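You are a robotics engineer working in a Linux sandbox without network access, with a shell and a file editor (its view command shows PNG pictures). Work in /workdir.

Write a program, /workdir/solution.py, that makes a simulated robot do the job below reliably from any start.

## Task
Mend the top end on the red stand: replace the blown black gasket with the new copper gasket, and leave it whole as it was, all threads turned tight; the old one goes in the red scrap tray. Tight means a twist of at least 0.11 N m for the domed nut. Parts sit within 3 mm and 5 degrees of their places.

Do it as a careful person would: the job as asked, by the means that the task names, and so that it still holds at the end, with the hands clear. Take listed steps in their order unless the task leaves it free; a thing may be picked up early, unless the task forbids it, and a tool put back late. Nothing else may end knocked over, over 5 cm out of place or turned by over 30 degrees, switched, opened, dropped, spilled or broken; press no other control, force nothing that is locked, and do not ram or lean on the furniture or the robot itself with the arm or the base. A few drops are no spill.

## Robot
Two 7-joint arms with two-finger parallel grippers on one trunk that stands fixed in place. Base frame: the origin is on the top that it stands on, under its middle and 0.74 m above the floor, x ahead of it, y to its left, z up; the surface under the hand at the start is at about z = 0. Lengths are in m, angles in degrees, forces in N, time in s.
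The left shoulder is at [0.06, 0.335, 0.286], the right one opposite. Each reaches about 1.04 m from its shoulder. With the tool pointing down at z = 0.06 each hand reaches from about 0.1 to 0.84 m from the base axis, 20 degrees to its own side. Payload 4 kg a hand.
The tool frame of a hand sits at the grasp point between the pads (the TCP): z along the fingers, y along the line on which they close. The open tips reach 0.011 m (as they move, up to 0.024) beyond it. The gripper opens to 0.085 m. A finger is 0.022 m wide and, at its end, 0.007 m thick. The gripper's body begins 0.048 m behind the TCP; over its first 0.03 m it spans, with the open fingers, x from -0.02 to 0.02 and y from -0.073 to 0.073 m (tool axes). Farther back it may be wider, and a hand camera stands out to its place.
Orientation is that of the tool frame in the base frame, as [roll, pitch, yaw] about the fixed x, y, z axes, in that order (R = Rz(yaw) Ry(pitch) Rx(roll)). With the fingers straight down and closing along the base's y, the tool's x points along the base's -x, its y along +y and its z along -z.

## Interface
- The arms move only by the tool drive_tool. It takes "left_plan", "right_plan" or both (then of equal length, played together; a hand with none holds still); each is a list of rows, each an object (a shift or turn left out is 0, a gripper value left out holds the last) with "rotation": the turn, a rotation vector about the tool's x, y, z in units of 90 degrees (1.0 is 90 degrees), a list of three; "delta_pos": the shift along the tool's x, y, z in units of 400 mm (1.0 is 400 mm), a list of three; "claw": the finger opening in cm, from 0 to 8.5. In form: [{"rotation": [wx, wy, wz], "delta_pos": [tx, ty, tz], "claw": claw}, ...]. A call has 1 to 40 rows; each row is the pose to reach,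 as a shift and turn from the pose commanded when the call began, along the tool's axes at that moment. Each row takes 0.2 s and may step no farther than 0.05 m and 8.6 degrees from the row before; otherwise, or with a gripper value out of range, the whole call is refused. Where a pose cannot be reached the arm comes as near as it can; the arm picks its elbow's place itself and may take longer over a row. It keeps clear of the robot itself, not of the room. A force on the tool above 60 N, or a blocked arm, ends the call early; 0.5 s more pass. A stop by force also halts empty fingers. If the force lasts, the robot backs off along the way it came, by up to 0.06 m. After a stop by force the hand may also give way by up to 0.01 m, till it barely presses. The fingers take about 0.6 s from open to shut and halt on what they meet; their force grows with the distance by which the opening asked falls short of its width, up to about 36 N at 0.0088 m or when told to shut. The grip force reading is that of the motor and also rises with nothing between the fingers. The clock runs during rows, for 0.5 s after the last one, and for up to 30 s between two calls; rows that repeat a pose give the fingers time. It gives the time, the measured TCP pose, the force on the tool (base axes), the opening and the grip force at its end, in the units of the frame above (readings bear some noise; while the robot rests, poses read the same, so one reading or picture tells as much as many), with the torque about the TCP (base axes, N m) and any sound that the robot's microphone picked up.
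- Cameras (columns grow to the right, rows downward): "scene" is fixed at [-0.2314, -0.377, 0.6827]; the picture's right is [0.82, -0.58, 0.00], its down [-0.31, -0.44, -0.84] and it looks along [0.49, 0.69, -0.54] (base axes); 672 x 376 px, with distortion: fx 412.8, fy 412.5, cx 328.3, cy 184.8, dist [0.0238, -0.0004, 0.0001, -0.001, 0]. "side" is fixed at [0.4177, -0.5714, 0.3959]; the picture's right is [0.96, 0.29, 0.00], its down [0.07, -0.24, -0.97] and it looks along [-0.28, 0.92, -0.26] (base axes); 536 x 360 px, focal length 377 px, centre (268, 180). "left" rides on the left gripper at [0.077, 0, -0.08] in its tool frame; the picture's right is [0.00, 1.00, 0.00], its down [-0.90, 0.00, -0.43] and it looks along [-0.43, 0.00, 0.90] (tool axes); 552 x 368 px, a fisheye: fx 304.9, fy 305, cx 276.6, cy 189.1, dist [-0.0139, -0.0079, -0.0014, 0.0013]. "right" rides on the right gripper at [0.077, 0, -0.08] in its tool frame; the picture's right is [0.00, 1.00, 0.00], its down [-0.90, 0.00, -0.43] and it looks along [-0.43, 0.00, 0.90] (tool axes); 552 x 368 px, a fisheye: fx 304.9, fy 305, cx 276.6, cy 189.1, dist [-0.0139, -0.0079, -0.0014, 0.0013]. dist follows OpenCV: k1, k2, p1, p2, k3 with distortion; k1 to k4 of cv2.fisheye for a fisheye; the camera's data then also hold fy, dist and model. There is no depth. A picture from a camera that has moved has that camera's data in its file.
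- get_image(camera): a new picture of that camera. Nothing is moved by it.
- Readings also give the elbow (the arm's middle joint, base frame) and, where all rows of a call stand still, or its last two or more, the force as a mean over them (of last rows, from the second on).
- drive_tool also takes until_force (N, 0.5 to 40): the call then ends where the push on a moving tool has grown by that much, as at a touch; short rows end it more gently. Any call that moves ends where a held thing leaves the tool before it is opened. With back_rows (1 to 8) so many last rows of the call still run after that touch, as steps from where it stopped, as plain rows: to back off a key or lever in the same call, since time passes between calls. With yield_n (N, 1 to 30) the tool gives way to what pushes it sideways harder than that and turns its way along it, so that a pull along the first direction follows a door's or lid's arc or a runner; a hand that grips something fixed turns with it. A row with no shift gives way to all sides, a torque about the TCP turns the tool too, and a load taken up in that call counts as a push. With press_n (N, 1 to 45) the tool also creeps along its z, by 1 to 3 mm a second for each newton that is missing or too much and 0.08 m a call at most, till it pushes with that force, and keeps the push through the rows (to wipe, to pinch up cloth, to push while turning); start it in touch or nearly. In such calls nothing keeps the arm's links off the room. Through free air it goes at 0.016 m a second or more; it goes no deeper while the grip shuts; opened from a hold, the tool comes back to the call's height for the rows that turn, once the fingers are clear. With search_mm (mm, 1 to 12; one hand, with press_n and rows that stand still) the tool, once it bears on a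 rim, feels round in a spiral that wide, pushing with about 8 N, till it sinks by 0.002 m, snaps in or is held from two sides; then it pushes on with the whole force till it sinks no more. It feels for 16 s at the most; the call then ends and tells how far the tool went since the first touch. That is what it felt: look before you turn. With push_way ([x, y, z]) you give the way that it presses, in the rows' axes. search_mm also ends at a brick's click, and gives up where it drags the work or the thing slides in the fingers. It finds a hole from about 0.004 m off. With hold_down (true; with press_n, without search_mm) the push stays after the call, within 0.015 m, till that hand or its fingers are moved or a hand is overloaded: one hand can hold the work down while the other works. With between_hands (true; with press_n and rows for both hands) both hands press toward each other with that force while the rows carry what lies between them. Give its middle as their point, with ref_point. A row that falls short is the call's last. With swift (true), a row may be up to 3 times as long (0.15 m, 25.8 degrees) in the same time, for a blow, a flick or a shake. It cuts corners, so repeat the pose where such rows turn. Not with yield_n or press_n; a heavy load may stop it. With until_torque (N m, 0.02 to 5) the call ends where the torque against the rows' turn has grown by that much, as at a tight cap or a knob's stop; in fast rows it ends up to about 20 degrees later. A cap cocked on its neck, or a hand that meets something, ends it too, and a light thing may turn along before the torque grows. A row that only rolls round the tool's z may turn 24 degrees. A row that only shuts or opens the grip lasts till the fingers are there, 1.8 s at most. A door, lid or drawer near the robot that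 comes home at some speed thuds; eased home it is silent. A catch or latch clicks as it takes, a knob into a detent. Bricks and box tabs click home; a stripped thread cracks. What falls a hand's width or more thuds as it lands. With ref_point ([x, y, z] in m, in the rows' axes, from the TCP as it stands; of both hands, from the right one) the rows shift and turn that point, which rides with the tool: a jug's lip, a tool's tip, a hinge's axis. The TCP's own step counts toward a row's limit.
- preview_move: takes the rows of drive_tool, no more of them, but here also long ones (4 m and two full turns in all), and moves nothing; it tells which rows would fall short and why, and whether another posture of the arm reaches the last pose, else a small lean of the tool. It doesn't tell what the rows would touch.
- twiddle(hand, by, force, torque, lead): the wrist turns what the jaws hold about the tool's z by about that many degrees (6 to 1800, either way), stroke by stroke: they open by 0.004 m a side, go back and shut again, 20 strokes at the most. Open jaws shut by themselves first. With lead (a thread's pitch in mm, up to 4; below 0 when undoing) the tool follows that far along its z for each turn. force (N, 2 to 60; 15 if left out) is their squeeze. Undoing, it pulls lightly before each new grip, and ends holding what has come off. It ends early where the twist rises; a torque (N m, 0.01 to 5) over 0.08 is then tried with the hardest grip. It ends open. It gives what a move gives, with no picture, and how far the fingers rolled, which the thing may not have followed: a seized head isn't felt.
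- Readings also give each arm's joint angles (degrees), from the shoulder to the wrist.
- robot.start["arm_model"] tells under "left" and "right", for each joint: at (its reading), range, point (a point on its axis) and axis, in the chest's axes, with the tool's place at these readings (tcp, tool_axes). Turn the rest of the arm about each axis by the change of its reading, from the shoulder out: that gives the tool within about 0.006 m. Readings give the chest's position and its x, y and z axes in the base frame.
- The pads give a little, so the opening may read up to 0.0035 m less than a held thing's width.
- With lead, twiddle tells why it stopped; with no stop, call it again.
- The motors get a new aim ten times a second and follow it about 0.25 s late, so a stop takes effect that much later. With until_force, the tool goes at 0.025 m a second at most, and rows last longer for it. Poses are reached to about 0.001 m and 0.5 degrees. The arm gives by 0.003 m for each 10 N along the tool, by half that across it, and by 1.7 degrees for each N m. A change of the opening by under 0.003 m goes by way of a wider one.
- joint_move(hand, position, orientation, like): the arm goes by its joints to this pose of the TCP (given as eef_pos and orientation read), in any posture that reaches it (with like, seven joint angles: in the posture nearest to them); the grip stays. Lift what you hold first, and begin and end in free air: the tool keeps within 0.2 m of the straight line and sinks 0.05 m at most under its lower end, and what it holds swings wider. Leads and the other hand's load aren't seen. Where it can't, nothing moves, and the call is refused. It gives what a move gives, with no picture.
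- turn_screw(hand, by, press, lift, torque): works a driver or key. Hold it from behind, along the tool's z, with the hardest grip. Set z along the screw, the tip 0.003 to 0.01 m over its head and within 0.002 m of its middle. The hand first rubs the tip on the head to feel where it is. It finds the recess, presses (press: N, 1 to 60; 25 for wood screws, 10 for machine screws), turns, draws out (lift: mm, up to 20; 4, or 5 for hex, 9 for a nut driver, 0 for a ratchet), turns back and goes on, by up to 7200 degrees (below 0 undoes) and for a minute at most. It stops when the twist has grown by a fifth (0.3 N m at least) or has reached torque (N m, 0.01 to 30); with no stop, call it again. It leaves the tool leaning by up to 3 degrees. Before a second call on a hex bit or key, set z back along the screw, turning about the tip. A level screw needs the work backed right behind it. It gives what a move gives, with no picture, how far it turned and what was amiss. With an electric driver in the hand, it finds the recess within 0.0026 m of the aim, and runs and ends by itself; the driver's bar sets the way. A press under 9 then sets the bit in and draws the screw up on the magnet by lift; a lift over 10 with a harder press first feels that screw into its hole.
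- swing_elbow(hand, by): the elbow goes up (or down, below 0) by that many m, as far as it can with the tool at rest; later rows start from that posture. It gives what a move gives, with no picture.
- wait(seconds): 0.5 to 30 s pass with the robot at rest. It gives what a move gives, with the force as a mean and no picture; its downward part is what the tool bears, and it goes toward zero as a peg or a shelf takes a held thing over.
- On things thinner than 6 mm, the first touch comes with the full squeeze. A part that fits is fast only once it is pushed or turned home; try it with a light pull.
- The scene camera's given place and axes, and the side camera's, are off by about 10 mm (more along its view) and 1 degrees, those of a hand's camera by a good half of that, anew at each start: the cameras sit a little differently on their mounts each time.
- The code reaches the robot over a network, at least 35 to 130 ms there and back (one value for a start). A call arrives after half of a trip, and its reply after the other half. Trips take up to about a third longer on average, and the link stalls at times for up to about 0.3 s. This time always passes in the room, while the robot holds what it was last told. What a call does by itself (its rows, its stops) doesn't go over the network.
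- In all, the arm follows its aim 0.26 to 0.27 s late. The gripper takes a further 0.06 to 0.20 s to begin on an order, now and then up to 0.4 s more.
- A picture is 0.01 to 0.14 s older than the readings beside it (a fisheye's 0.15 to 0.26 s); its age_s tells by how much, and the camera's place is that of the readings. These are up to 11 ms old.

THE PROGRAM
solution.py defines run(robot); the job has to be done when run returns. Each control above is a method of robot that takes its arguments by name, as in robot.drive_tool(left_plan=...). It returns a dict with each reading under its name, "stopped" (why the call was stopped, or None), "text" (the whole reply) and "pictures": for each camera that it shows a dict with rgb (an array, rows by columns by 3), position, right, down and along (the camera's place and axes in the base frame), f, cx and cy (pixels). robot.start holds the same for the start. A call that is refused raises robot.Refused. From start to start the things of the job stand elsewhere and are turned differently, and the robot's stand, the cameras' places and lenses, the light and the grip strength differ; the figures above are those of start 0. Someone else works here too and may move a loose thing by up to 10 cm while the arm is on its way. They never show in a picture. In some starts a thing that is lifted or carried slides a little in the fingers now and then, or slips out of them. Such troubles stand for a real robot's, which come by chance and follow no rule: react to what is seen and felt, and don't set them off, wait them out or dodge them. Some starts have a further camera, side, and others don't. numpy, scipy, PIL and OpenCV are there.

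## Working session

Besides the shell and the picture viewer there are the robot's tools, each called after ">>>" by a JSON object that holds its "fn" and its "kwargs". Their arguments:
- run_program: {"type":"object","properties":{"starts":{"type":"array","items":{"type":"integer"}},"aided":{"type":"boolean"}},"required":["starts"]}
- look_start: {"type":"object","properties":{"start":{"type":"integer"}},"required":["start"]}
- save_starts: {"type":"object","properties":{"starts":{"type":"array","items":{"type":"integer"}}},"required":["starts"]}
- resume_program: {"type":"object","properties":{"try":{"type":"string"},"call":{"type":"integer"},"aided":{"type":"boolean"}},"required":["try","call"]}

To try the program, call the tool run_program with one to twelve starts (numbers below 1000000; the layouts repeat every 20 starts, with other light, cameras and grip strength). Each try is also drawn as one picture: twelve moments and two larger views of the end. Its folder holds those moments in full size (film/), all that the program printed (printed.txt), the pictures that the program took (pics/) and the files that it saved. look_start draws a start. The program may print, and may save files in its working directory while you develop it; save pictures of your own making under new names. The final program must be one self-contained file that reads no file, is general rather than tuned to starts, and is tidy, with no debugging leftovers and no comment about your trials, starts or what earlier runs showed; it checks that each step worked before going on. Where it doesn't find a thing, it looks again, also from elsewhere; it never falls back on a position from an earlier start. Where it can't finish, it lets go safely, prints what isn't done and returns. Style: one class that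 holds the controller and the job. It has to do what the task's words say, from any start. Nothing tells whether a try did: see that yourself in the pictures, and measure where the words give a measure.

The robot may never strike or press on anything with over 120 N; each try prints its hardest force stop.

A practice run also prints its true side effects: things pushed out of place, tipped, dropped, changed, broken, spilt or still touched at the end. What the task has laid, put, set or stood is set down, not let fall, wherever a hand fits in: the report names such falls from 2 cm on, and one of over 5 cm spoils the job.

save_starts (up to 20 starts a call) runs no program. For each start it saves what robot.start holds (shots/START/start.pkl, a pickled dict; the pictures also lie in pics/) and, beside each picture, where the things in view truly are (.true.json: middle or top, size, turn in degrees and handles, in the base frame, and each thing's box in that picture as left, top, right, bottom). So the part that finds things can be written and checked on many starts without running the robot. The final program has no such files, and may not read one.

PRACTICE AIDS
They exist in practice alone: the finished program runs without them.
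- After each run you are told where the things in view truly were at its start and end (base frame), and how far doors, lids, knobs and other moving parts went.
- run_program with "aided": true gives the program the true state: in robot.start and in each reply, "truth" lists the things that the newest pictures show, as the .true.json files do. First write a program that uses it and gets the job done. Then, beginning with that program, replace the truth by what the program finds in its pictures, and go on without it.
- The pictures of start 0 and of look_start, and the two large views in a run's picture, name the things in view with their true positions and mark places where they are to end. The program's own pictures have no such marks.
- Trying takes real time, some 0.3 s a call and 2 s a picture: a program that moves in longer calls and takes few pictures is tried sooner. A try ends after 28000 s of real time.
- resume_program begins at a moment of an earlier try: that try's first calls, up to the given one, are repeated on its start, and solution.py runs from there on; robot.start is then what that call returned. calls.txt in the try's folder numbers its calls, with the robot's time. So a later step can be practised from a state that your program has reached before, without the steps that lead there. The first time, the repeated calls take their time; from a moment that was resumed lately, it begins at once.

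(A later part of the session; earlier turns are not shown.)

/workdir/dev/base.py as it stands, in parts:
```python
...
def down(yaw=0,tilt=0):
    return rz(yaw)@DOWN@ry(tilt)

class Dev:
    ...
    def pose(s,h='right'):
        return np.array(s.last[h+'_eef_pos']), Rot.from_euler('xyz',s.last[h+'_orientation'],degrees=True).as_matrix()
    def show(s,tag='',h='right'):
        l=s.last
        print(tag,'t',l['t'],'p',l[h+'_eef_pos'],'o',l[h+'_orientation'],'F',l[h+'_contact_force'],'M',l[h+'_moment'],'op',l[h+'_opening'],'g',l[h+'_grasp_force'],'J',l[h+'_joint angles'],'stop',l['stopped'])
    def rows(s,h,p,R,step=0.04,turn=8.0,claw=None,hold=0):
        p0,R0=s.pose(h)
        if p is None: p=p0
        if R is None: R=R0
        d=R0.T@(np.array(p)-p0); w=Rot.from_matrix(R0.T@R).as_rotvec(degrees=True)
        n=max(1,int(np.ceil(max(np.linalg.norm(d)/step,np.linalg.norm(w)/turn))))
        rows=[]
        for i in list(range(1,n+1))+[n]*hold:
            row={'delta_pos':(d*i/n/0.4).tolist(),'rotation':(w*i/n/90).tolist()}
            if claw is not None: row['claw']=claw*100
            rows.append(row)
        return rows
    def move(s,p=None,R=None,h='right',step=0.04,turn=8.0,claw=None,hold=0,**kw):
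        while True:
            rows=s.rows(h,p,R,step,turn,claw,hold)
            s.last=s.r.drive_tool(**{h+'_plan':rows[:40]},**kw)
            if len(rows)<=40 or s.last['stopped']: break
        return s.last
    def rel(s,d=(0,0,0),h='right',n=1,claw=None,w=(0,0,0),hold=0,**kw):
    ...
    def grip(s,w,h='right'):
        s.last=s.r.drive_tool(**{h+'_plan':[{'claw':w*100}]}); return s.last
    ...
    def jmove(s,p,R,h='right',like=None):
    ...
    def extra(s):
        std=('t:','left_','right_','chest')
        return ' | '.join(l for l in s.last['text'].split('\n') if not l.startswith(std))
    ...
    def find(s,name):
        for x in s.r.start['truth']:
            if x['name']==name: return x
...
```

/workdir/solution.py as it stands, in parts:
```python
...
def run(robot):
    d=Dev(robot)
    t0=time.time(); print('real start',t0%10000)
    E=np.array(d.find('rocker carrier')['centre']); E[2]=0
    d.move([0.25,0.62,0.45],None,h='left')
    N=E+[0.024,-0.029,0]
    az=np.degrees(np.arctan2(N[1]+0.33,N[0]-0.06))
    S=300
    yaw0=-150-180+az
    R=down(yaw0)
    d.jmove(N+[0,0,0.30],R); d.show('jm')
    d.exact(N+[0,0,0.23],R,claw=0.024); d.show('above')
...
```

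```bash
cd /workdir; ls runs; for r in runs/00[5-8]*; do echo $r; cut -c1-330 $r/printed.txt | grep -v '0.182\]'; done
```

```text
002_start0
003_start0
004_start0
005_start0
005_start3
005_start4
005_start8
runs/005_start0
real start 9376.047852516174
jm t 17.1 p [0.2089, 0.1762, 0.3001] o [-180.0, -0.1, -76.2] F [-0.4, -0.4, 0.6] M [0.0, -0.01, -0.07] op 0.0854 g 0.0 J [74.1, 30.8, 1.1, 66.0, -0.5, 83.2, -149.3] stop None
above t 20.1 p [0.2085, 0.1764, 0.232] o [180.0, 0.1, -76.1] F [-0.5, 0.6, 0.6] M [-0.02, 0.06, 0.0] op 0.0241 g 0.0 J [74.1, 32.9, 1.0, 75.2, -0.7, 71.8, -149.1] stop None
at t 22.4 p [0.2092, 0.1758, 0.1999] o [-180.0, 0.1, -76.6] F [0.2, -0.2, -0.5] M [0.03, 0.05, -0.05] op 0.0241 g 0.0 J [74.2, 34.4, 1.3, 78.7, -0.9, 66.8, -149.4] stop None
every row is in reach
st t 28.8 p [0.2085, 0.1755, 0.2022] o [179.9, -0.2, -136.2] F [-2.0, 2.0, -2.1] M [0.11, 0.06, 0.01] op 0.0138 g 35.9 J [40.4, 55.8, -75.9, 76.8, 53.3, 86.2, 112.2] stop None
right joints allow a turn about the tool's z of: [350.0, -70.0] 38.9
st t 39.6 p [0.2079, 0.175, 0.202] o [179.9, 0.1, -136.3] F [-3.5, 1.5, -3.4] M [-0.03, 0.02, -0.01] op 0.0138 g 35.8 J [39.7, 58.9, -81.5, 77.3, 57.9, 89.4, 109.2] stop None
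right joints allow a turn about the tool's z of: [350.0, -70.0] 59.8
st t 51.1 p [0.2082, 0.1751, 0.203] o [179.9, 0.1, -136.2] F [-3.9, 1.3, -2.7] M [-0.03, 0.07, -0.02] op 0.0138 g 35.7 J [39.9, 57.9, -80.1, 77.1, 56.6, 88.5, 110.1] stop None
right joints allow a turn about the tool's z of: [350.0, -70.0] 76.0
st t 62.5 p [0.2078, 0.1748, 0.2039] o [179.9, -0.1, -136.1] F [-4.7, 1.6, -0.1] M [0.05, -0.01, -0.03] op 0.0138 g 35.5 J [39.8, 58.0, -80.4, 76.9, 56.7, 88.9, 110.2] stop None
right joints allow a turn about the tool's z of: [350.0, -70.0] 90.0
up t 63.6 p [0.2079, 0.1748, 0.2042] o [179.8, -0.4, -135.7] F [-3.6, 0.9, 0.3] M [-0.08, 0.0, -0.01] op 0.0138 g 35.7 J [39.8, 58.1, -80.3, 76.6, 56.4, 89.0, 110.9] stop stopped in row 3 (right hand): the force on the tool changed by as much as was asked; the commanded pose now lies on the row's line, as far along as the tool g
   T domed nut [0.209, 0.176, 0.187] [0.017, 0.017, 0.018] 44.0 0 [0.178, 0.195]
real end 9471.52945613861
runs/005_start3
real start 9376.32689499855
jm t 17.9 p [0.3091, 0.076, 0.3] o [179.9, 0.1, -91.4] F [1.1, 0.6, -0.3] M [-0.01, 0.0, -0.01] op 0.0851 g 0.0 J [58.9, 23.5, 1.0, 77.9, -0.5, 78.6, -149.3] stop None
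above t 20.6 p [0.3089, 0.076, 0.2302] o [179.8, -0.1, -91.4] F [-0.6, 0.7, -0.9] M [0.0, -0.02, 0.03] op 0.0241 g 0.0 J [58.9, 26.4, 1.0, 86.5, -0.6, 67.3, -149.2] stop None
at t 23.0 p [0.3095, 0.0765, 0.1993] o [-179.9, 0.0, -91.4] F [-0.2, -0.6, -0.3] M [0.01, 0.0, 0.02] op 0.0241 g 0.1 J [59.2, 28.2, 1.2, 89.8, -0.5, 62.0, -149.3] stop None
every row is in reach
st t 29.1 p [0.3093, 0.0761, 0.2012] o [180.0, 0.1, -151.7] F [-0.3, 0.4, -2.9] M [-0.03, -0.02, 0.01] op 0.0142 g 41.1 J [19.1, 59.0, -88.3, 88.1, 59.1, 89.6, 101.7] stop None
right joints allow a turn about the tool's z of: [360.0, -80.0] 38.7
st t 39.4 p [0.3084, 0.0758, 0.2019] o [180.0, -0.2, -151.2] F [-5.6, -1.3, -2.4] M [0.04, 0.06, 0.0] op 0.0142 g 40.3 J [19.3, 53.8, -81.0, 88.0, 53.1, 84.0, 106.5] stop None
right joints allow a turn about the tool's z of: [360.0, -80.0] 59.4
st t 50.7 p [0.309, 0.0762, 0.2029] o [-180.0, 0.1, -151.5] F [-1.2, -0.2, -3.6] M [-0.02, 0.01, 0.0] op 0.0142 g 40.8 J [19.1, 57.1, -85.9, 88.0, 57.1, 87.6, 103.4] stop None
right joints allow a turn about the tool's z of: [360.0, -80.0] 76.2
st t 61.2 p [0.3087, 0.0761, 0.204] o [180.0, 0.1, -151.6] F [-1.2, -0.2, -2.5] M [-0.02, 0.03, -0.01] op 0.0142 g 40.7 J [19.0, 57.0, -86.1, 87.9, 57.0, 87.8, 103.3] stop None
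right joints allow a turn about the tool's z of: [360.0, -80.0] 89.3
st t 71.4 p [0.3091, 0.0763, 0.2049] o [-180.0, 0.0, -151.5] F [-2.1, 0.7, -3.4] M [0.0, 0.01, 0.02] op 0.0142 g 40.9 J [19.3, 53.8, -81.5, 87.7, 53.3, 84.5, 106.1] stop None
right joints allow a turn about the tool's z of: [360.0, -80.0] 101.2
st t 81.8 p [0.3088, 0.0757, 0.2063] o [179.8, 0.0, -151.4] F [-4.2, 3.6, -4.2] M [0.02, -0.03, -0.02] op 0.0142 g 41.0 J [18.9, 57.4, -86.9, 87.7, 57.2, 88.5, 103.3] stop None
right joints allow a turn about the tool's z of: [360.0, -80.0] 113.3
st t 93.1 p [0.3086, 0.0759, 0.2069] o [180.0, -0.1, -151.0] F [-4.5, 0.2, -4.8] M [-0.03, 0.08, 0.03] op 0.0142 g 40.8 J [19.1, 57.6, -87.3, 87.5, 57.5, 89.1, 103.5] stop None
right joints allow a turn about the tool's z of: [360.0, -80.0] 136.5
st t 104.2 p [0.3098, 0.0762, 0.2088] o [-179.9, -0.2, -151.6] F [-0.4, -0.1, 0.7] M [-0.01, -0.01, -0.02] op 0.0142 g 41.0 J [19.1, 58.6, -88.7, 87.0, 58.5, 90.6, 102.5] stop None
right joints allow a turn about the tool's z of: [360.0, -80.0] 159.0
up t 105.7 p [0.3094, 0.0762, 0.2294] o [-179.9, -0.1, -151.6] F [1.1, -0.6, -0.6] M [0.01, 0.01, -0.01] op 0.0142 g 40.7 J [19.3, 56.9, -89.4, 84.9, 56.9, 92.4, 103.6] stop None
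   T domed nut [0.309, 0.076, 0.212] [0.017, 0.017, 0.018] 149.0 1 [0.203, 0.221]
real end 9542.4747838974
runs/005_start4
real start 9375.947021961212
jm t 16.9 p [0.2092, 0.0767, 0.2999] o [179.8, 0.1, -79.9] F [-0.4, 0.1, -0.4] M [0.02, -0.02, -0.01] op 0.0851 g 0.0 J [80.5, 17.8, 15.2, 86.8, -4.9, 76.1, -144.7] stop None
above t 19.4 p [0.2097, 0.0764, 0.2296] o [179.9, -0.3, -80.3] F [0.2, -1.0, -0.1] M [0.01, 0.03, -0.02] op 0.0234 g 0.1 J [80.1, 21.4, 14.5, 95.3, -5.7, 64.4, -144.3] stop None
at t 21.7 p [0.2091, 0.0757, 0.1998] o [-179.7, 0.0, -80.3] F [-0.5, -0.4, 0.0] M [-0.03, -0.03, -0.01] op 0.0234 g 0.0 J [80.0, 22.9, 14.2, 99.1, -6.2, 58.6, -144.0] stop None
every row is in reach
st t 27.5 p [0.2087, 0.0757, 0.2014] o [179.8, 0.2, -139.7] F [-3.9, 1.9, -2.1] M [0.07, 0.02, 0.04] op 0.014 g 27.6 J [25.8, 57.6, -92.1, 97.0, 57.8, 87.8, 97.4] stop None
right joints allow a turn about the tool's z of: [360.0, -90.0] 36.8
st t 38.5 p [0.2091, 0.0763, 0.2017] o [179.9, 0.2, -139.9] F [-5.8, -0.5, -4.3] M [-0.05, 0.07, 0.0] op 0.014 g 28.2 J [25.8, 56.5, -90.7, 96.8, 56.7, 86.7, 98.3] stop None
right joints allow a turn about the tool's z of: [320.0, -90.0] 59.8
st t 49.7 p [0.2086, 0.0755, 0.203] o [179.8, 0.2, -139.7] F [-5.5, -1.4, -0.6] M [-0.08, 0.07, -0.04] op 0.014 g 27.2 J [25.6, 56.4, -90.9, 96.9, 56.6, 86.7, 98.4] stop None
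right joints allow a turn about the tool's z of: [320.0, -90.0] 75.8
st t 61.1 p [0.2087, 0.0756, 0.2039] o [179.7, 0.4, -139.9] F [-4.7, 2.1, -4.7] M [-0.02, 0.06, -0.02] op 0.014 g 27.9 J [25.4, 55.1, -89.7, 97.0, 55.6, 85.3, 99.0] stop None
right joints allow a turn about the tool's z of: [360.0, -90.0] 90.5
st t 72.4 p [0.2088, 0.0758, 0.2051] o [179.8, 0.0, -139.4] F [-6.8, -0.2, -2.4] M [0.01, 0.09, 0.03] op 0.014 g 28.2 J [25.7, 56.7, -91.4, 96.5, 56.7, 87.4, 98.7] stop None
right joints allow a turn about the tool's z of: [320.0, -90.0] 103.1
st t 84.0 p [0.2093, 0.076, 0.206] o [179.8, 0.0, -139.6] F [-5.2, 0.8, -4.8] M [0.03, 0.11, -0.02] op 0.014 g 27.6 J [26.1, 60.3, -95.8, 96.4, 59.8, 91.6, 95.9] stop None
right joints allow a turn about the tool's z of: [320.0, -90.0] 120.1
st t 95.2 p [0.2088, 0.0758, 0.2072] o [179.7, 0.1, -139.8] F [-4.9, 0.9, -5.0] M [0.05, 0.03, 0.01] op 0.014 g 27.4 J [25.6, 56.5, -91.6, 96.4, 56.5, 87.5, 98.4] stop None
right joints allow a turn about the tool's z of: [320.0, -90.0] 142.3
st t 105.9 p [0.2097, 0.076, 0.2093] o [179.8, 0.1, -139.9] F [-1.7, 1.9, 0.1] M [0.0, 0.06, -0.03] op 0.014 g 27.8 J [25.5, 51.4, -85.7, 96.1, 51.9, 82.6, 102.5] stop None
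right joints allow a turn about the tool's z of: [330.0, -90.0] 164.6
up t 107.3 p [0.2089, 0.0758, 0.2297] o [180.0, 0.1, -140.3] F [0.0, -0.6, -0.2] M [-0.03, 0.0, -0.03] op 0.014 g 27.7 J [25.5, 49.7, -86.6, 93.9, 50.0, 84.8, 103.5] stop None
   T domed nut [0.208, 0.075, 0.212] [0.017, 0.017, 0.018] 160.0 0 [0.203, 0.221]
real end 9547.010670661926
runs/005_start8
real start 9376.065797328949
jm t 17.8 p [0.2085, 0.2258, 0.2994] o [-179.9, -0.1, -75.1] F [-0.2, 0.3, -0.8] M [0.02, 0.02, 0.0] op 0.0851 g 0.0 J [80.6, 38.4, 12.8, 53.3, -7.8, 89.1, -145.4] stop None
above t 20.3 p [0.21, 0.2267, 0.2303] o [-179.8, 0.0, -75.3] F [-0.9, 0.4, -1.1] M [0.0, -0.03, 0.03] op 0.0231 g 0.1 J [81.0, 39.8, 12.5, 63.3, -8.1, 77.5, -144.8] stop None
at t 22.8 p [0.2098, 0.2258, 0.2009] o [-179.8, 0.0, -74.8] F [0.6, -0.4, -0.2] M [0.0, 0.02, -0.04] op 0.0231 g 0.0 J [81.0, 40.9, 12.3, 66.9, -8.2, 72.9, -144.0] stop None
every row is in reach
st t 29.1 p [0.2091, 0.2263, 0.2022] o [179.6, 0.1, -135.0] F [-1.5, 1.0, -2.2] M [-0.02, -0.06, 0.05] op 0.0139 g 26.6 J [48.1, 56.7, -68.4, 65.1, 51.0, 86.9, 119.3] stop None
right joints allow a turn about the tool's z of: [350.0, -60.0] 38.8
st t 39.9 p [0.2084, 0.2258, 0.2034] o [179.7, 0.2, -134.8] F [-3.3, 0.4, -3.4] M [0.02, 0.06, -0.01] op 0.0139 g 26.9 J [47.6, 58.2, -72.1, 65.1, 54.0, 88.8, 117.9] stop None
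right joints allow a turn about the tool's z of: [350.0, -60.0] 60.3
st t 52.0 p [0.2087, 0.2258, 0.2044] o [179.9, 0.1, -134.8] F [-4.8, 0.2, -2.9] M [0.01, 0.05, -0.01] op 0.0139 g 26.5 J [48.7, 55.9, -66.8, 64.8, 49.7, 86.6, 120.1] stop None
right joints allow a turn about the tool's z of: [350.0, -60.0] 76.4
st t 64.3 p [0.2087, 0.2257, 0.2046] o [179.8, 0.2, -134.8] F [-3.4, 1.1, 0.3] M [-0.02, 0.03, 0.01] op 0.0139 g 26.8 J [47.4, 59.0, -74.0, 65.0, 55.6, 90.0, 117.3] stop None
right joints allow a turn about the tool's z of: [350.0, -60.0] 90.6
up t 65.4 p [0.2087, 0.2258, 0.2047] o [179.8, 0.0, -134.5] F [-1.9, -0.3, -0.3] M [-0.05, 0.05, 0.02] op 0.0139 g 26.7 J [47.5, 59.0, -73.7, 64.7, 55.3, 90.0, 117.7] stop stopped in row 3 (right hand): the force on the tool changed by as much as was asked; the commanded pose now lies on the row's line, as far along as the tool 
   T domed nut [0.209, 0.226, 0.187] [0.017, 0.017, 0.018] 45.0 0 [0.178, 0.195]
real end 9471.458965539932
```

```bash
cd /workdir/dev; cat > e5.py <<'EOF'
def run(robot):
    import sys
    sys.stdout=open('log.txt','w')
    d=Dev(robot)
    E=np.array(d.find('rocker carrier')['centre']); E[2]=0
    d.move([0.25,0.62,0.45],None,h='left')
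    R=down(180)
    P=E+[0.12,0.0,0.28]
    d.jmove(P,R)
    def err(tag):
        p,Rm=d.pose(); print(tag,d.last['t'],((p-P)*1000).round(1),Rot.from_matrix(Rm@R.T).as_rotvec(degrees=True).round(1))
    err('jm')
    for dv,n,hold in [((0,0,-0.07),2,0),((0,0,-0.03),1,0),((0,0,0.03),1,2),((0,0,-0.03),6,0),((0.0005,0,0),1,0),((0.0005,0,0),1,0),((0.001,0,0),1,0),((-0.001,0,0),1,0),((-0.001,0,0),1,0),((0,0.001,0),1,0),((0,-0.001,0),1,0),((0,0,0.001),1,0),((0,0,-0.001),1,0),((0,0.04,0),1,0),((0,-0.04,0),4,0)]:
        dl=R.T@np.array(dv); P=P+dv
        d.last=robot.drive_tool(right_plan=[{'delta_pos':(dl*min(i,n)/n/0.4).tolist()} for i in range(1,n+1+hold)]); err(f'mv {dv} {n} {hold}')
        d.last=robot.wait(seconds=0.5); err('   w')
        if n>1: d.last=robot.wait(seconds=1); err('   w')
    d.move(E+[0.12,0,0.04],R)
    for w in [0.0,0.014,0.024,0.045,0.07]:
        d.grip(w)
        d.rel([0,0,-0.04],n=10,until_force=3); d.show(f'touch {w}'); print(d.extra())
        d.last=robot.wait(seconds=0.5); d.show('   w')
        d.rel([0,0,0.012])
    sys.stdout.flush()
EOF
cat base.py e5.py > ../solution.py
```

```text
(no output)
```

>>> {"fn": "run_program", "kwargs": {"starts": [4], "aided": true}}

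```text
start 4: the program ran to its end; ended at 72 s after 56 calls; force stops 0; side effects: none; picture: runs/006_start4/film.png
truly, at the start (base frame, m): new copper gasket middle [0.313, -0.055, 0.021], turned -88.0 degrees; finned cylinder head middle [0.184, 0.109, 0.129], turned -90.0 degrees; camshaft middle [0.185, 0.115, 0.151], turned -90.0 degrees; rocker carrier middle [0.185, 0.105, 0.162], turned -90.0 degrees; domed nut middle [0.161, 0.134, 0.182], turned -90.0 degrees; domed nut middle [0.209, 0.134, 0.182], turned -90.0 degrees; domed nut middle [0.161, 0.076, 0.182], turned -90.0 degrees; domed nut middle [0.209, 0.076, 0.182], turned -90.0 degrees; blown black gasket middle [0.185, 0.095, 0.097], turned -90.0 degrees; scrap tray top [0.172, -0.085, 0.004], turned -90.0 degrees; top end leaflet middle [0.501, 0.054, 0.133], turned -85.0 degrees; wooden gasket rest middle [0.313, -0.039, 0.01], turned -88.0 degrees; ramp plate middle [0.35, -0.25, 0.007], turned -90.0 degrees; red scrap tray middle [0.172, -0.085, 0.012], turned -90.0 degrees; black starter ratchet middle [0.25, -0.25, 0.005], turned -90.0 degrees; steel parts pan middle [0.315, 0.28, 0.008], turned -90.0 degrees
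truly, at the end (base frame, m): new copper gasket middle [0.313, -0.055, 0.021], turned -88.0 degrees; finned cylinder head middle [0.184, 0.109, 0.129], turned -90.0 degrees; camshaft middle [0.185, 0.115, 0.151], turned -90.0 degrees; rocker carrier middle [0.185, 0.105, 0.162], turned -90.0 degrees; domed nut middle [0.161, 0.134, 0.182], turned -90.0 degrees; domed nut middle [0.209, 0.134, 0.182], turned -90.0 degrees; domed nut middle [0.161, 0.076, 0.182], turned -90.0 degrees; domed nut middle [0.209, 0.076, 0.182], turned -90.0 degrees; blown black gasket middle [0.185, 0.095, 0.097], turned -90.0 degrees; scrap tray top [0.172, -0.085, 0.004], turned -90.0 degrees; wooden gasket rest middle [0.313, -0.039, 0.01], turned -88.0 degrees; steel parts pan middle [0.315, 0.28, 0.008], turned -90.0 degrees; top end leaflet middle [0.501, 0.054, 0.133], turned -85.0 degrees; red scrap tray middle [0.172, -0.085, 0.012], turned -90.0 degrees; ramp plate middle [0.35, -0.25, 0.007], turned -90.0 degrees; black starter ratchet middle [0.25, -0.25, 0.005], turned -90.0 degrees
```

```bash
cd /workdir; cut -c1-130 runs/006*/log.txt
```

```text
jm 12.8 [-0.2  0.   0.1] [0.1 0.2 0.2]
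mv (0, 0, -0.07) 2 0 13.7 [-2.3  1.4  1.2] [-0.   0.2  0.3]
   w 14.7 [-2.3  1.4  1.2] [0.1 0.2 0.2]
   w 16.3 [-2.3  1.4  1.1] [0.1 0.2 0.2]
mv (0, 0, -0.03) 1 0 17.1 [-2.3  1.4  1.6] [0.1 0.2 0.3]
   w 18.1 [-2.4  1.   1.4] [0.1 0.2 0.2]
mv (0, 0, 0.03) 1 2 19.2 [-1.3  0.4  0.9] [0.1 0.2 0.2]
   w 20.3 [-1.3  0.3  0.6] [0.1 0.2 0.2]
mv (0, 0, -0.03) 6 0 22.1 [0.2 0.2 0.3] [0.1 0.2 0.2]
   w 23.1 [0.2 0.2 0.4] [0.1 0.2 0.2]
   w 24.6 [0.2 0.2 0.4] [0.1 0.2 0.2]
mv (0.0005, 0, 0) 1 0 25.4 [-0.3  0.2  0.4] [0.1 0.2 0.2]
   w 26.4 [-0.3  0.2  0.4] [0.1 0.2 0.2]
mv (0.0005, 0, 0) 1 0 27.2 [-0.8  0.2  0.4] [0.1 0.2 0.2]
   w 28.2 [-0.8  0.2  0.4] [0.1 0.2 0.2]
mv (0.001, 0, 0) 1 0 29.0 [ 0.1  0.5 -0. ] [0.1 0.2 0.2]
   w 30.0 [ 0.   0.6 -0. ] [0.1 0.2 0.2]
mv (-0.001, 0, 0) 1 0 30.8 [ 1.   0.6 -0. ] [0.1 0.2 0.2]
   w 31.8 [ 1.   0.6 -0. ] [0.1 0.2 0.2]
mv (-0.001, 0, 0) 1 0 32.6 [ 0.1  0.  -0.2] [0.1 0.2 0.3]
   w 33.6 [ 0.2 -0.1 -0.2] [0.1 0.2 0.2]
mv (0, 0.001, 0) 1 0 34.4 [ 0.1  0.2 -0.5] [0.1 0.2 0.3]
   w 35.4 [ 0.3 -0.3  0.2] [0.1 0.2 0.2]
mv (0, -0.001, 0) 1 0 36.2 [-0.3 -0.3 -0.1] [0.1 0.2 0.2]
   w 37.2 [-0.2 -0.3 -0.1] [0.1 0.2 0.2]
mv (0, 0, 0.001) 1 0 38.0 [-0.2 -0.2 -0.3] [0.1 0.2 0.2]
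   w 39.0 [-0.2 -0.2 -0.3] [0.1 0.2 0.2]
mv (0, 0, -0.001) 1 0 39.8 [-0.3 -0.3 -0.2] [0.1 0.2 0.2]
   w 40.8 [-0.3 -0.3 -0.1] [0.1 0.2 0.2]
mv (0, 0.04, 0) 1 0 41.6 [-0.5 -1.   0.9] [-0.   0.2  0.2]
   w 42.9 [-0.5 -1.1  0.6] [0.1 0.2 0.3]
mv (0, -0.04, 0) 4 0 44.2 [ 0.8 -1.  -0.7] [0.2 0.2 0.2]
   w 45.2 [ 0.7 -0.9 -0.8] [0.1 0.2 0.2]
   w 46.8 [ 0.7 -0.9 -0.7] [0.1 0.2 0.2]
touch 0.0 t 51.5 p [0.3043, 0.1063, 0.0239] o [179.8, -0.2, -0.3] F [-0.6, -0.7, 1.2] M [-0.01, 0.02, -0.02] op 0.0004 g 20.0 J [5
right joints allow a turn about the tool's z of: [160.0, -290.0] | stopped in row 6 (right hand): the force on the tool changed by
   w t 52.5 p [0.3043, 0.1065, 0.024] o [179.8, -0.2, -0.3] F [-0.1, -0.1, 1.0] M [0.01, -0.02, -0.01] op 0.0004 g 19.7 J [59.0, 4
touch 0.014 t 56.0 p [0.3049, 0.106, 0.0241] o [179.8, -0.2, -0.3] F [-0.3, 0.2, 1.0] M [0.0, -0.01, -0.02] op 0.0139 g 0.0 J [58.
right joints allow a turn about the tool's z of: [160.0, -290.0] | stopped in row 5 (right hand): the force on the tool changed by
   w t 57.0 p [0.3049, 0.1061, 0.0242] o [179.8, -0.2, -0.3] F [0.4, 0.1, 0.2] M [0.03, 0.02, -0.03] op 0.0139 g 0.1 J [59.0, 46.1
touch 0.024 t 60.4 p [0.3052, 0.1063, 0.0239] o [179.8, -0.2, -0.3] F [-0.3, -0.9, 0.6] M [0.04, 0.0, 0.01] op 0.0239 g 0.1 J [59.
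right joints allow a turn about the tool's z of: [160.0, -290.0] | stopped in row 5 (right hand): the force on the tool changed by
   w t 61.5 p [0.3052, 0.1063, 0.0239] o [179.8, -0.2, -0.3] F [1.1, 0.5, 0.3] M [-0.03, -0.06, 0.0] op 0.0239 g 0.0 J [59.0, 46.1
touch 0.045 t 64.8 p [0.3059, 0.1063, 0.0219] o [179.9, -0.2, -0.3] F [0.3, -0.1, 1.6] M [0.02, -0.01, -0.01] op 0.045 g 0.0 J [58
right joints allow a turn about the tool's z of: [160.0, -290.0] | stopped in row 6 (right hand): the force on the tool changed by
   w t 65.9 p [0.3051, 0.1069, 0.0218] o [179.9, -0.2, -0.3] F [-0.3, -0.2, -0.3] M [0.01, 0.07, -0.02] op 0.045 g 0.1 J [59.1, 46
touch 0.07 t 69.6 p [0.3038, 0.1067, 0.0161] o [179.9, -0.2, -0.3] F [1.1, -0.5, 0.7] M [0.03, 0.01, -0.02] op 0.0701 g 0.1 J [59.
right joints allow a turn about the tool's z of: [160.0, -290.0] | stopped in row 6 (right hand): the force on the tool changed by
   w t 70.6 p [0.3038, 0.1068, 0.0162] o [179.9, -0.2, -0.3] F [0.1, 0.2, 0.3] M [0.05, 0.02, 0.04] op 0.0701 g 0.2 J [59.3, 46.9,
```

```bash
cd /workdir/dev; cat > base2.py <<'EOF'
import pickle, time, sys
import numpy as np
import cv2
from scipy.spatial.transform import Rotation as Rot

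def rz(a): return Rot.from_euler('z',a,degrees=True).as_matrix()
def ry(a): return Rot.from_euler('y',a,degrees=True).as_matrix()
def rx(a): return Rot.from_euler('x',a,degrees=True).as_matrix()
FLIP=np.diag([1.,-1,-1])
def frame(h,tilt=0): return rz(h)@FLIP@ry(tilt)
def reach(w): return 0.0241-0.058+np.sqrt(0.058**2-(max(w-0.012,0)/2)**2)
def wrap(a,period=360): return (a+period/2)%period-period/2

class Dev:
    def __init__(s, robot):
        s.r=robot; s.last=robot.start; s.n=0
        s.logf=open('log.txt','w')
        if 'right_eef_pos' not in s.last: s.last=robot.wait(seconds=0.5)
        s.p=s.pos(); R=s.rot()
        J=s.last['right_joint angles']
        h=np.degrees(np.arctan2(R[1,0],R[0,0])); guess=J[6]+np.degrees(np.arctan2(s.p[1]+0.33,s.p[0]-0.06))
        s.h=guess+wrap(h-guess); s.tilt=0; s.R=R
    def log(s,*a):
        print(*a,file=s.logf,flush=True)
    def pos(s): return np.array(s.last['right_eef_pos'])
    def rot(s): return Rot.from_euler('xyz',s.last['right_orientation'],degrees=True).as_matrix()
    def force(s): return np.array(s.last['right_contact_force'])
    def show(s,tag=''):
        l=s.last;h='right'
        s.log(tag,'t',l['t'],'p',l[h+'_eef_pos'],'e',((s.pos()-s.p)*1000).round(1).tolist(),Rot.from_matrix(s.rot()@s.R.T).as_rotvec(degrees=True).round(1).tolist(),'h',round(s.h),'F',l[h+'_contact_force'],'M',l[h+'_moment'],'op',l[h+'_opening'],'g',l[h+'_grasp_force'],'J',[round(j) for j in l[h+'_joint angles']],(l['stopped'] or '')[:70])
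    def extra(s):
        std=('t:','left','right','chest')
        return ' | '.join(l for l in s.last['text'].split('\n') if not l.startswith(std))
    def play(s,way,**kw):
        # way: list of (p,h,tilt,claw)
        while way:
            part,way=way[:40],way[40:]
            rows=[]
            for p,h,tilt,claw in part:
                R=frame(h,tilt)
                w=Rot.from_matrix(s.R.T@R).as_rotvec(degrees=True)
                row={'delta_pos':(s.R.T@(p-s.p)/0.4).tolist(),'rotation':(w/90).tolist()}
                if claw is not None: row['claw']=float(claw*100)
                rows.append(row)
            s.last=s.r.drive_tool(right_plan=rows,**kw)
            p0=s.p
            s.p,s.h,s.tilt=np.array(part[-1][0]),part[-1][1],part[-1][2]; s.R=frame(s.h,s.tilt)
            if s.last['stopped'] or any(k in kw for k in('press_n','yield_n')):
                d=s.p-p0
                if np.linalg.norm(d)>1e-4 and not any(k in kw for k in('press_n','yield_n')):
                    d/=np.linalg.norm(d); s.p=p0+d*((s.pos()-p0-s.force()*0.0003)@d)
                else: s.p=s.pos()-s.force()*[0.00015,0.00015,0.0003]
                R=s.rot(); hm=np.degrees(np.arctan2(R[1,0],R[0,0]))
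                if abs(wrap(hm-s.h))>1 or 'yield_n' in kw:
                    J=s.last['right_joint angles'];guess=J[6]+np.degrees(np.arctan2(s.p[1]+0.33,s.p[0]-0.06))
                    s.h=guess+wrap(hm-guess); s.R=frame(s.h,s.tilt)
                return False
        return True
    def line(s,a,b,step=0.045,ease=True,claw=None):
        (p0,h0,t0),(p1,h1,t1)=a,b
        L=np.linalg.norm(p1-p0); roll=abs(t1-t0)<1e-6 and L<0.004
        n=max(L/step,np.hypot(h1-h0,t1-t0)/(23.5 if roll else 8.3),1e-6)
        tail=[x/L for x in (0.012,0.004,0.001) if ease and x<0.6*L and x<step]
        k=1-(tail[0] if tail else 0)
        m=int(np.ceil(n*k))
        us=[k*i/m for i in range(1,m+1)]+[1-x for x in tail[1:]]+([1] if tail else [])
        return [(p0+(p1-p0)*u,h0+(h1-h0)*u,t0+(t1-t0)*u,claw) for u in us]
    def go(s,p=None,h=None,tilt=None,step=0.045,ease=True,claw=None,hold=0,**kw):
        b=(s.p if p is None else np.array(p,float),s.h if h is None else h,s.tilt if tilt is None else tilt)
        way=s.line((s.p,s.h,s.tilt),b,step,ease,claw)
        return s.play(way+[way[-1]]*hold,**kw)
    def hop(s,p,h,z=0.27,tilt=0,claw=None):
        p=np.array(p,float); z=max(z,p[2])
        a=(s.p,s.h,s.tilt); b=(np.r_[s.p[:2],max(z,s.p[2])],s.h,s.tilt); c=(np.r_[p[:2],z],h,tilt); e=(p,h,tilt)
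        way=s.line(a,b,ease=False) if b[0][2]>a[0][2]+1e-3 else []
        if abs(h-s.h)>60:
            b2=(b[0],h,s.tilt); way+=s.line(b,b2,ease=False); b=b2
        way+=s.line(b,c,ease=z<=p[2],claw=claw)
        if z>p[2]: way+=s.line(c,e,claw=claw)
        return s.play(way)
    def grip(s,w,hold=0):
        return s.play([(s.p,s.h,s.tilt,w)]*(1+hold))
    def wait(s,t=0.5): s.last=s.r.wait(seconds=t)
    def pic(s,tag='',cam='right'):
        rep=s.r.get_image(camera=cam)
        p=dict(rep['pictures'][cam])
        for k in s.last:
            if k.startswith('right_') or k=='t': p[k]=s.last[k]
        p['truth']=rep.get('truth'); p['tag']=tag; p['cam']=cam
        pickle.dump(p,open(f'v{s.n:03d}_{cam}_{tag}.pkl','wb')); s.n+=1
        s.tr=p['truth']
        return p
    def truth(s,*names):
        for x in s.tr or []:
            if any(n in x['name'] for n in names): s.log('   T',x['name'],x.get('centre'),x['yaw'],x.get('tilt'),x.get('foot_top_z'))
    def find(s,name,tr=None):
        for x in tr or s.r.start['truth']:
            if x['name']==name: return x
    def park_left(s):
        p0=np.array(s.last['left_eef_pos']); R0=Rot.from_euler('xyz',s.last['left_orientation'],degrees=True).as_matrix()
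        d=R0.T@(np.array([0.16,0.70,0.45])-p0); n=int(np.linalg.norm(d)/0.045)+1
        s.last=s.r.drive_tool(left_plan=[{'delta_pos':(d*i/n/0.4).tolist()} for i in range(1,n+1)])
    def jmove(s,p,h,tilt=0):
        az=np.degrees(np.arctan2(p[1]+0.33,p[0]-0.06))
        R=frame(h,tilt)
        s.last=s.r.joint_move(hand='right',position=list(map(float,p)),orientation=Rot.from_matrix(R).as_euler('xyz',degrees=True).tolist(),like=[float(az),30,0,70,0,80,float(h-az)])
        s.p,s.h,s.tilt,s.R=np.array(p,float),h,tilt,R
    def view(s,target,dist,h,elev):
        tilt=elev-25.5
        R=frame(h,-tilt); along=R@np.array([-0.43,0,0.903])
        return np.array(target)-dist*along-R@np.array([0.077,0,-0.08]),-tilt
EOF
cat > e6.py <<'EOF'
def undo(d,N,h0,S):
    z=0.2005
    d.hop(N+[0,0,0.225],h0,claw=0.024); d.pic('abovenut')
    d.go(N+[0,0,z],step=0.01); d.show('at')
    turned=0
    for i in range(20):
        P=lambda z:N+[0,0,z]
        way=[]
        if i:
            way+=[(d.p,d.h,0,0.023)]+d.line((d.p,d.h,0),(P(z),h0,0),ease=False)
        way+=[(P(z),h0,0,0.0)]
        z+=0.00125*S/360; turned+=S
        way+=d.line((way[-1][0],h0,0),(P(z+0.0012),h0+S,0),ease=False); way+=[way[-1]]*2
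        ok=d.play(way); d.show(f'stroke {turned}')
        if not ok: return False
        if turned>2000 and d.force()[2]>-2:
            p=d.p.copy()
            if d.go(d.p+[0,0,0.005],step=0.002,until_force=6): 
                d.show('off'); return True
            d.show('still on')
def run(robot):
    d=Dev(robot)
    E=np.array(d.find('rocker carrier')['centre']); E[2]=0
    d.park_left()
    d.jmove(E+[0.1,0,0.33],180)
    k=0
    for sx,sy in [(1,-1),(-1,1),(1,1),(-1,-1)]:
        N=E+[0.024*sx,0.029*sy,0]
        if not undo(d,N,-90,300): return
        d.go(d.p+[0,0,0.02]); d.pic('nutheld'); d.truth('nut')
        S=E+[-0.045+0.035*k,0.15,0]; k+=1
        d.hop(S+[0,0,0.04],30,z=0.24); d.pic('nutlow'); d.show('low')
        d.go(S+[0,0,0.02],step=0.004,until_force=2.5); d.show('set')
        d.grip(0.026); d.go(d.p+[0,0,0.05]); d.pic('nutset'); d.truth('nut')
    d.hop(E+[0,0,0.23],0,claw=0.026); d.pic('carrier')
    d.go(E+[0,0,0.1995],step=0.01); d.grip(0.0); d.show('carrier'); d.pic('carriergrip')
    d.go(E+[0,0,0.265],step=0.005,until_force=12); d.show('carrier up'); d.wait(); d.show('w'); d.pic('carrierup'); d.truth('carrier','cam')
    S=E+[0.13,0.04,0]
    d.hop(S+[0,0,0.075],0,z=0.265); d.pic('carrierlow'); d.truth('carrier')
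    d.go(S+[0,0,0.05],step=0.004,until_force=3); d.show('set'); d.grip(0.03); d.go(d.p+[0,0,0.04]); d.pic('carrierset'); d.truth('carrier')
    for h,elev,dist in [(0,0,0.17),(0,25.5,0.15),(0,50,0.19),(-45,50,0.19),(-90,25.5,0.15),(-90,55,0.2),(90,25.5,0.15),(180,25.5,0.15),(180,50,0.19)]:
        p,t=d.view(E+[0,0,0.145],dist,h,elev)
        d.hop(p,h,tilt=t,claw=0.085); d.show('view'); d.pic(f'head_{h}_{elev}')
    d.truth('carrier','cam','head','nut')
    d.hop(E+[0,0,0.27],0); d.show('end')
EOF
cat base2.py e6.py > ../solution.py
python3 -c "
exec(open('base2.py').read())
d=Dev.__new__(Dev)
for h,elev,dist in [(0,0,0.17),(0,25.5,0.15),(0,50,0.19),(-90,55,0.2)]:
    p,t=d.view([0,0,0.145],dist,h,elev); print(p.round(3),t,(frame(h,t)@[-0.43,0,0.903]).round(2))
print(frame(180).round(2))
"
```

```text
[-0.035  0.     0.21 ] 25.5 [ 0.  0. -1.]
[-0.012  0.     0.2  ] -0.0 [-0.43  0.   -0.9 ]
[0.042 0.    0.226] -24.5 [-0.77  0.   -0.64]
[ 0.    -0.057  0.228] -29.5 [-0.    0.82 -0.57]
[[-1.  0.  0.]
 [ 0.  1.  0.]
 [ 0.  0. -1.]]
```

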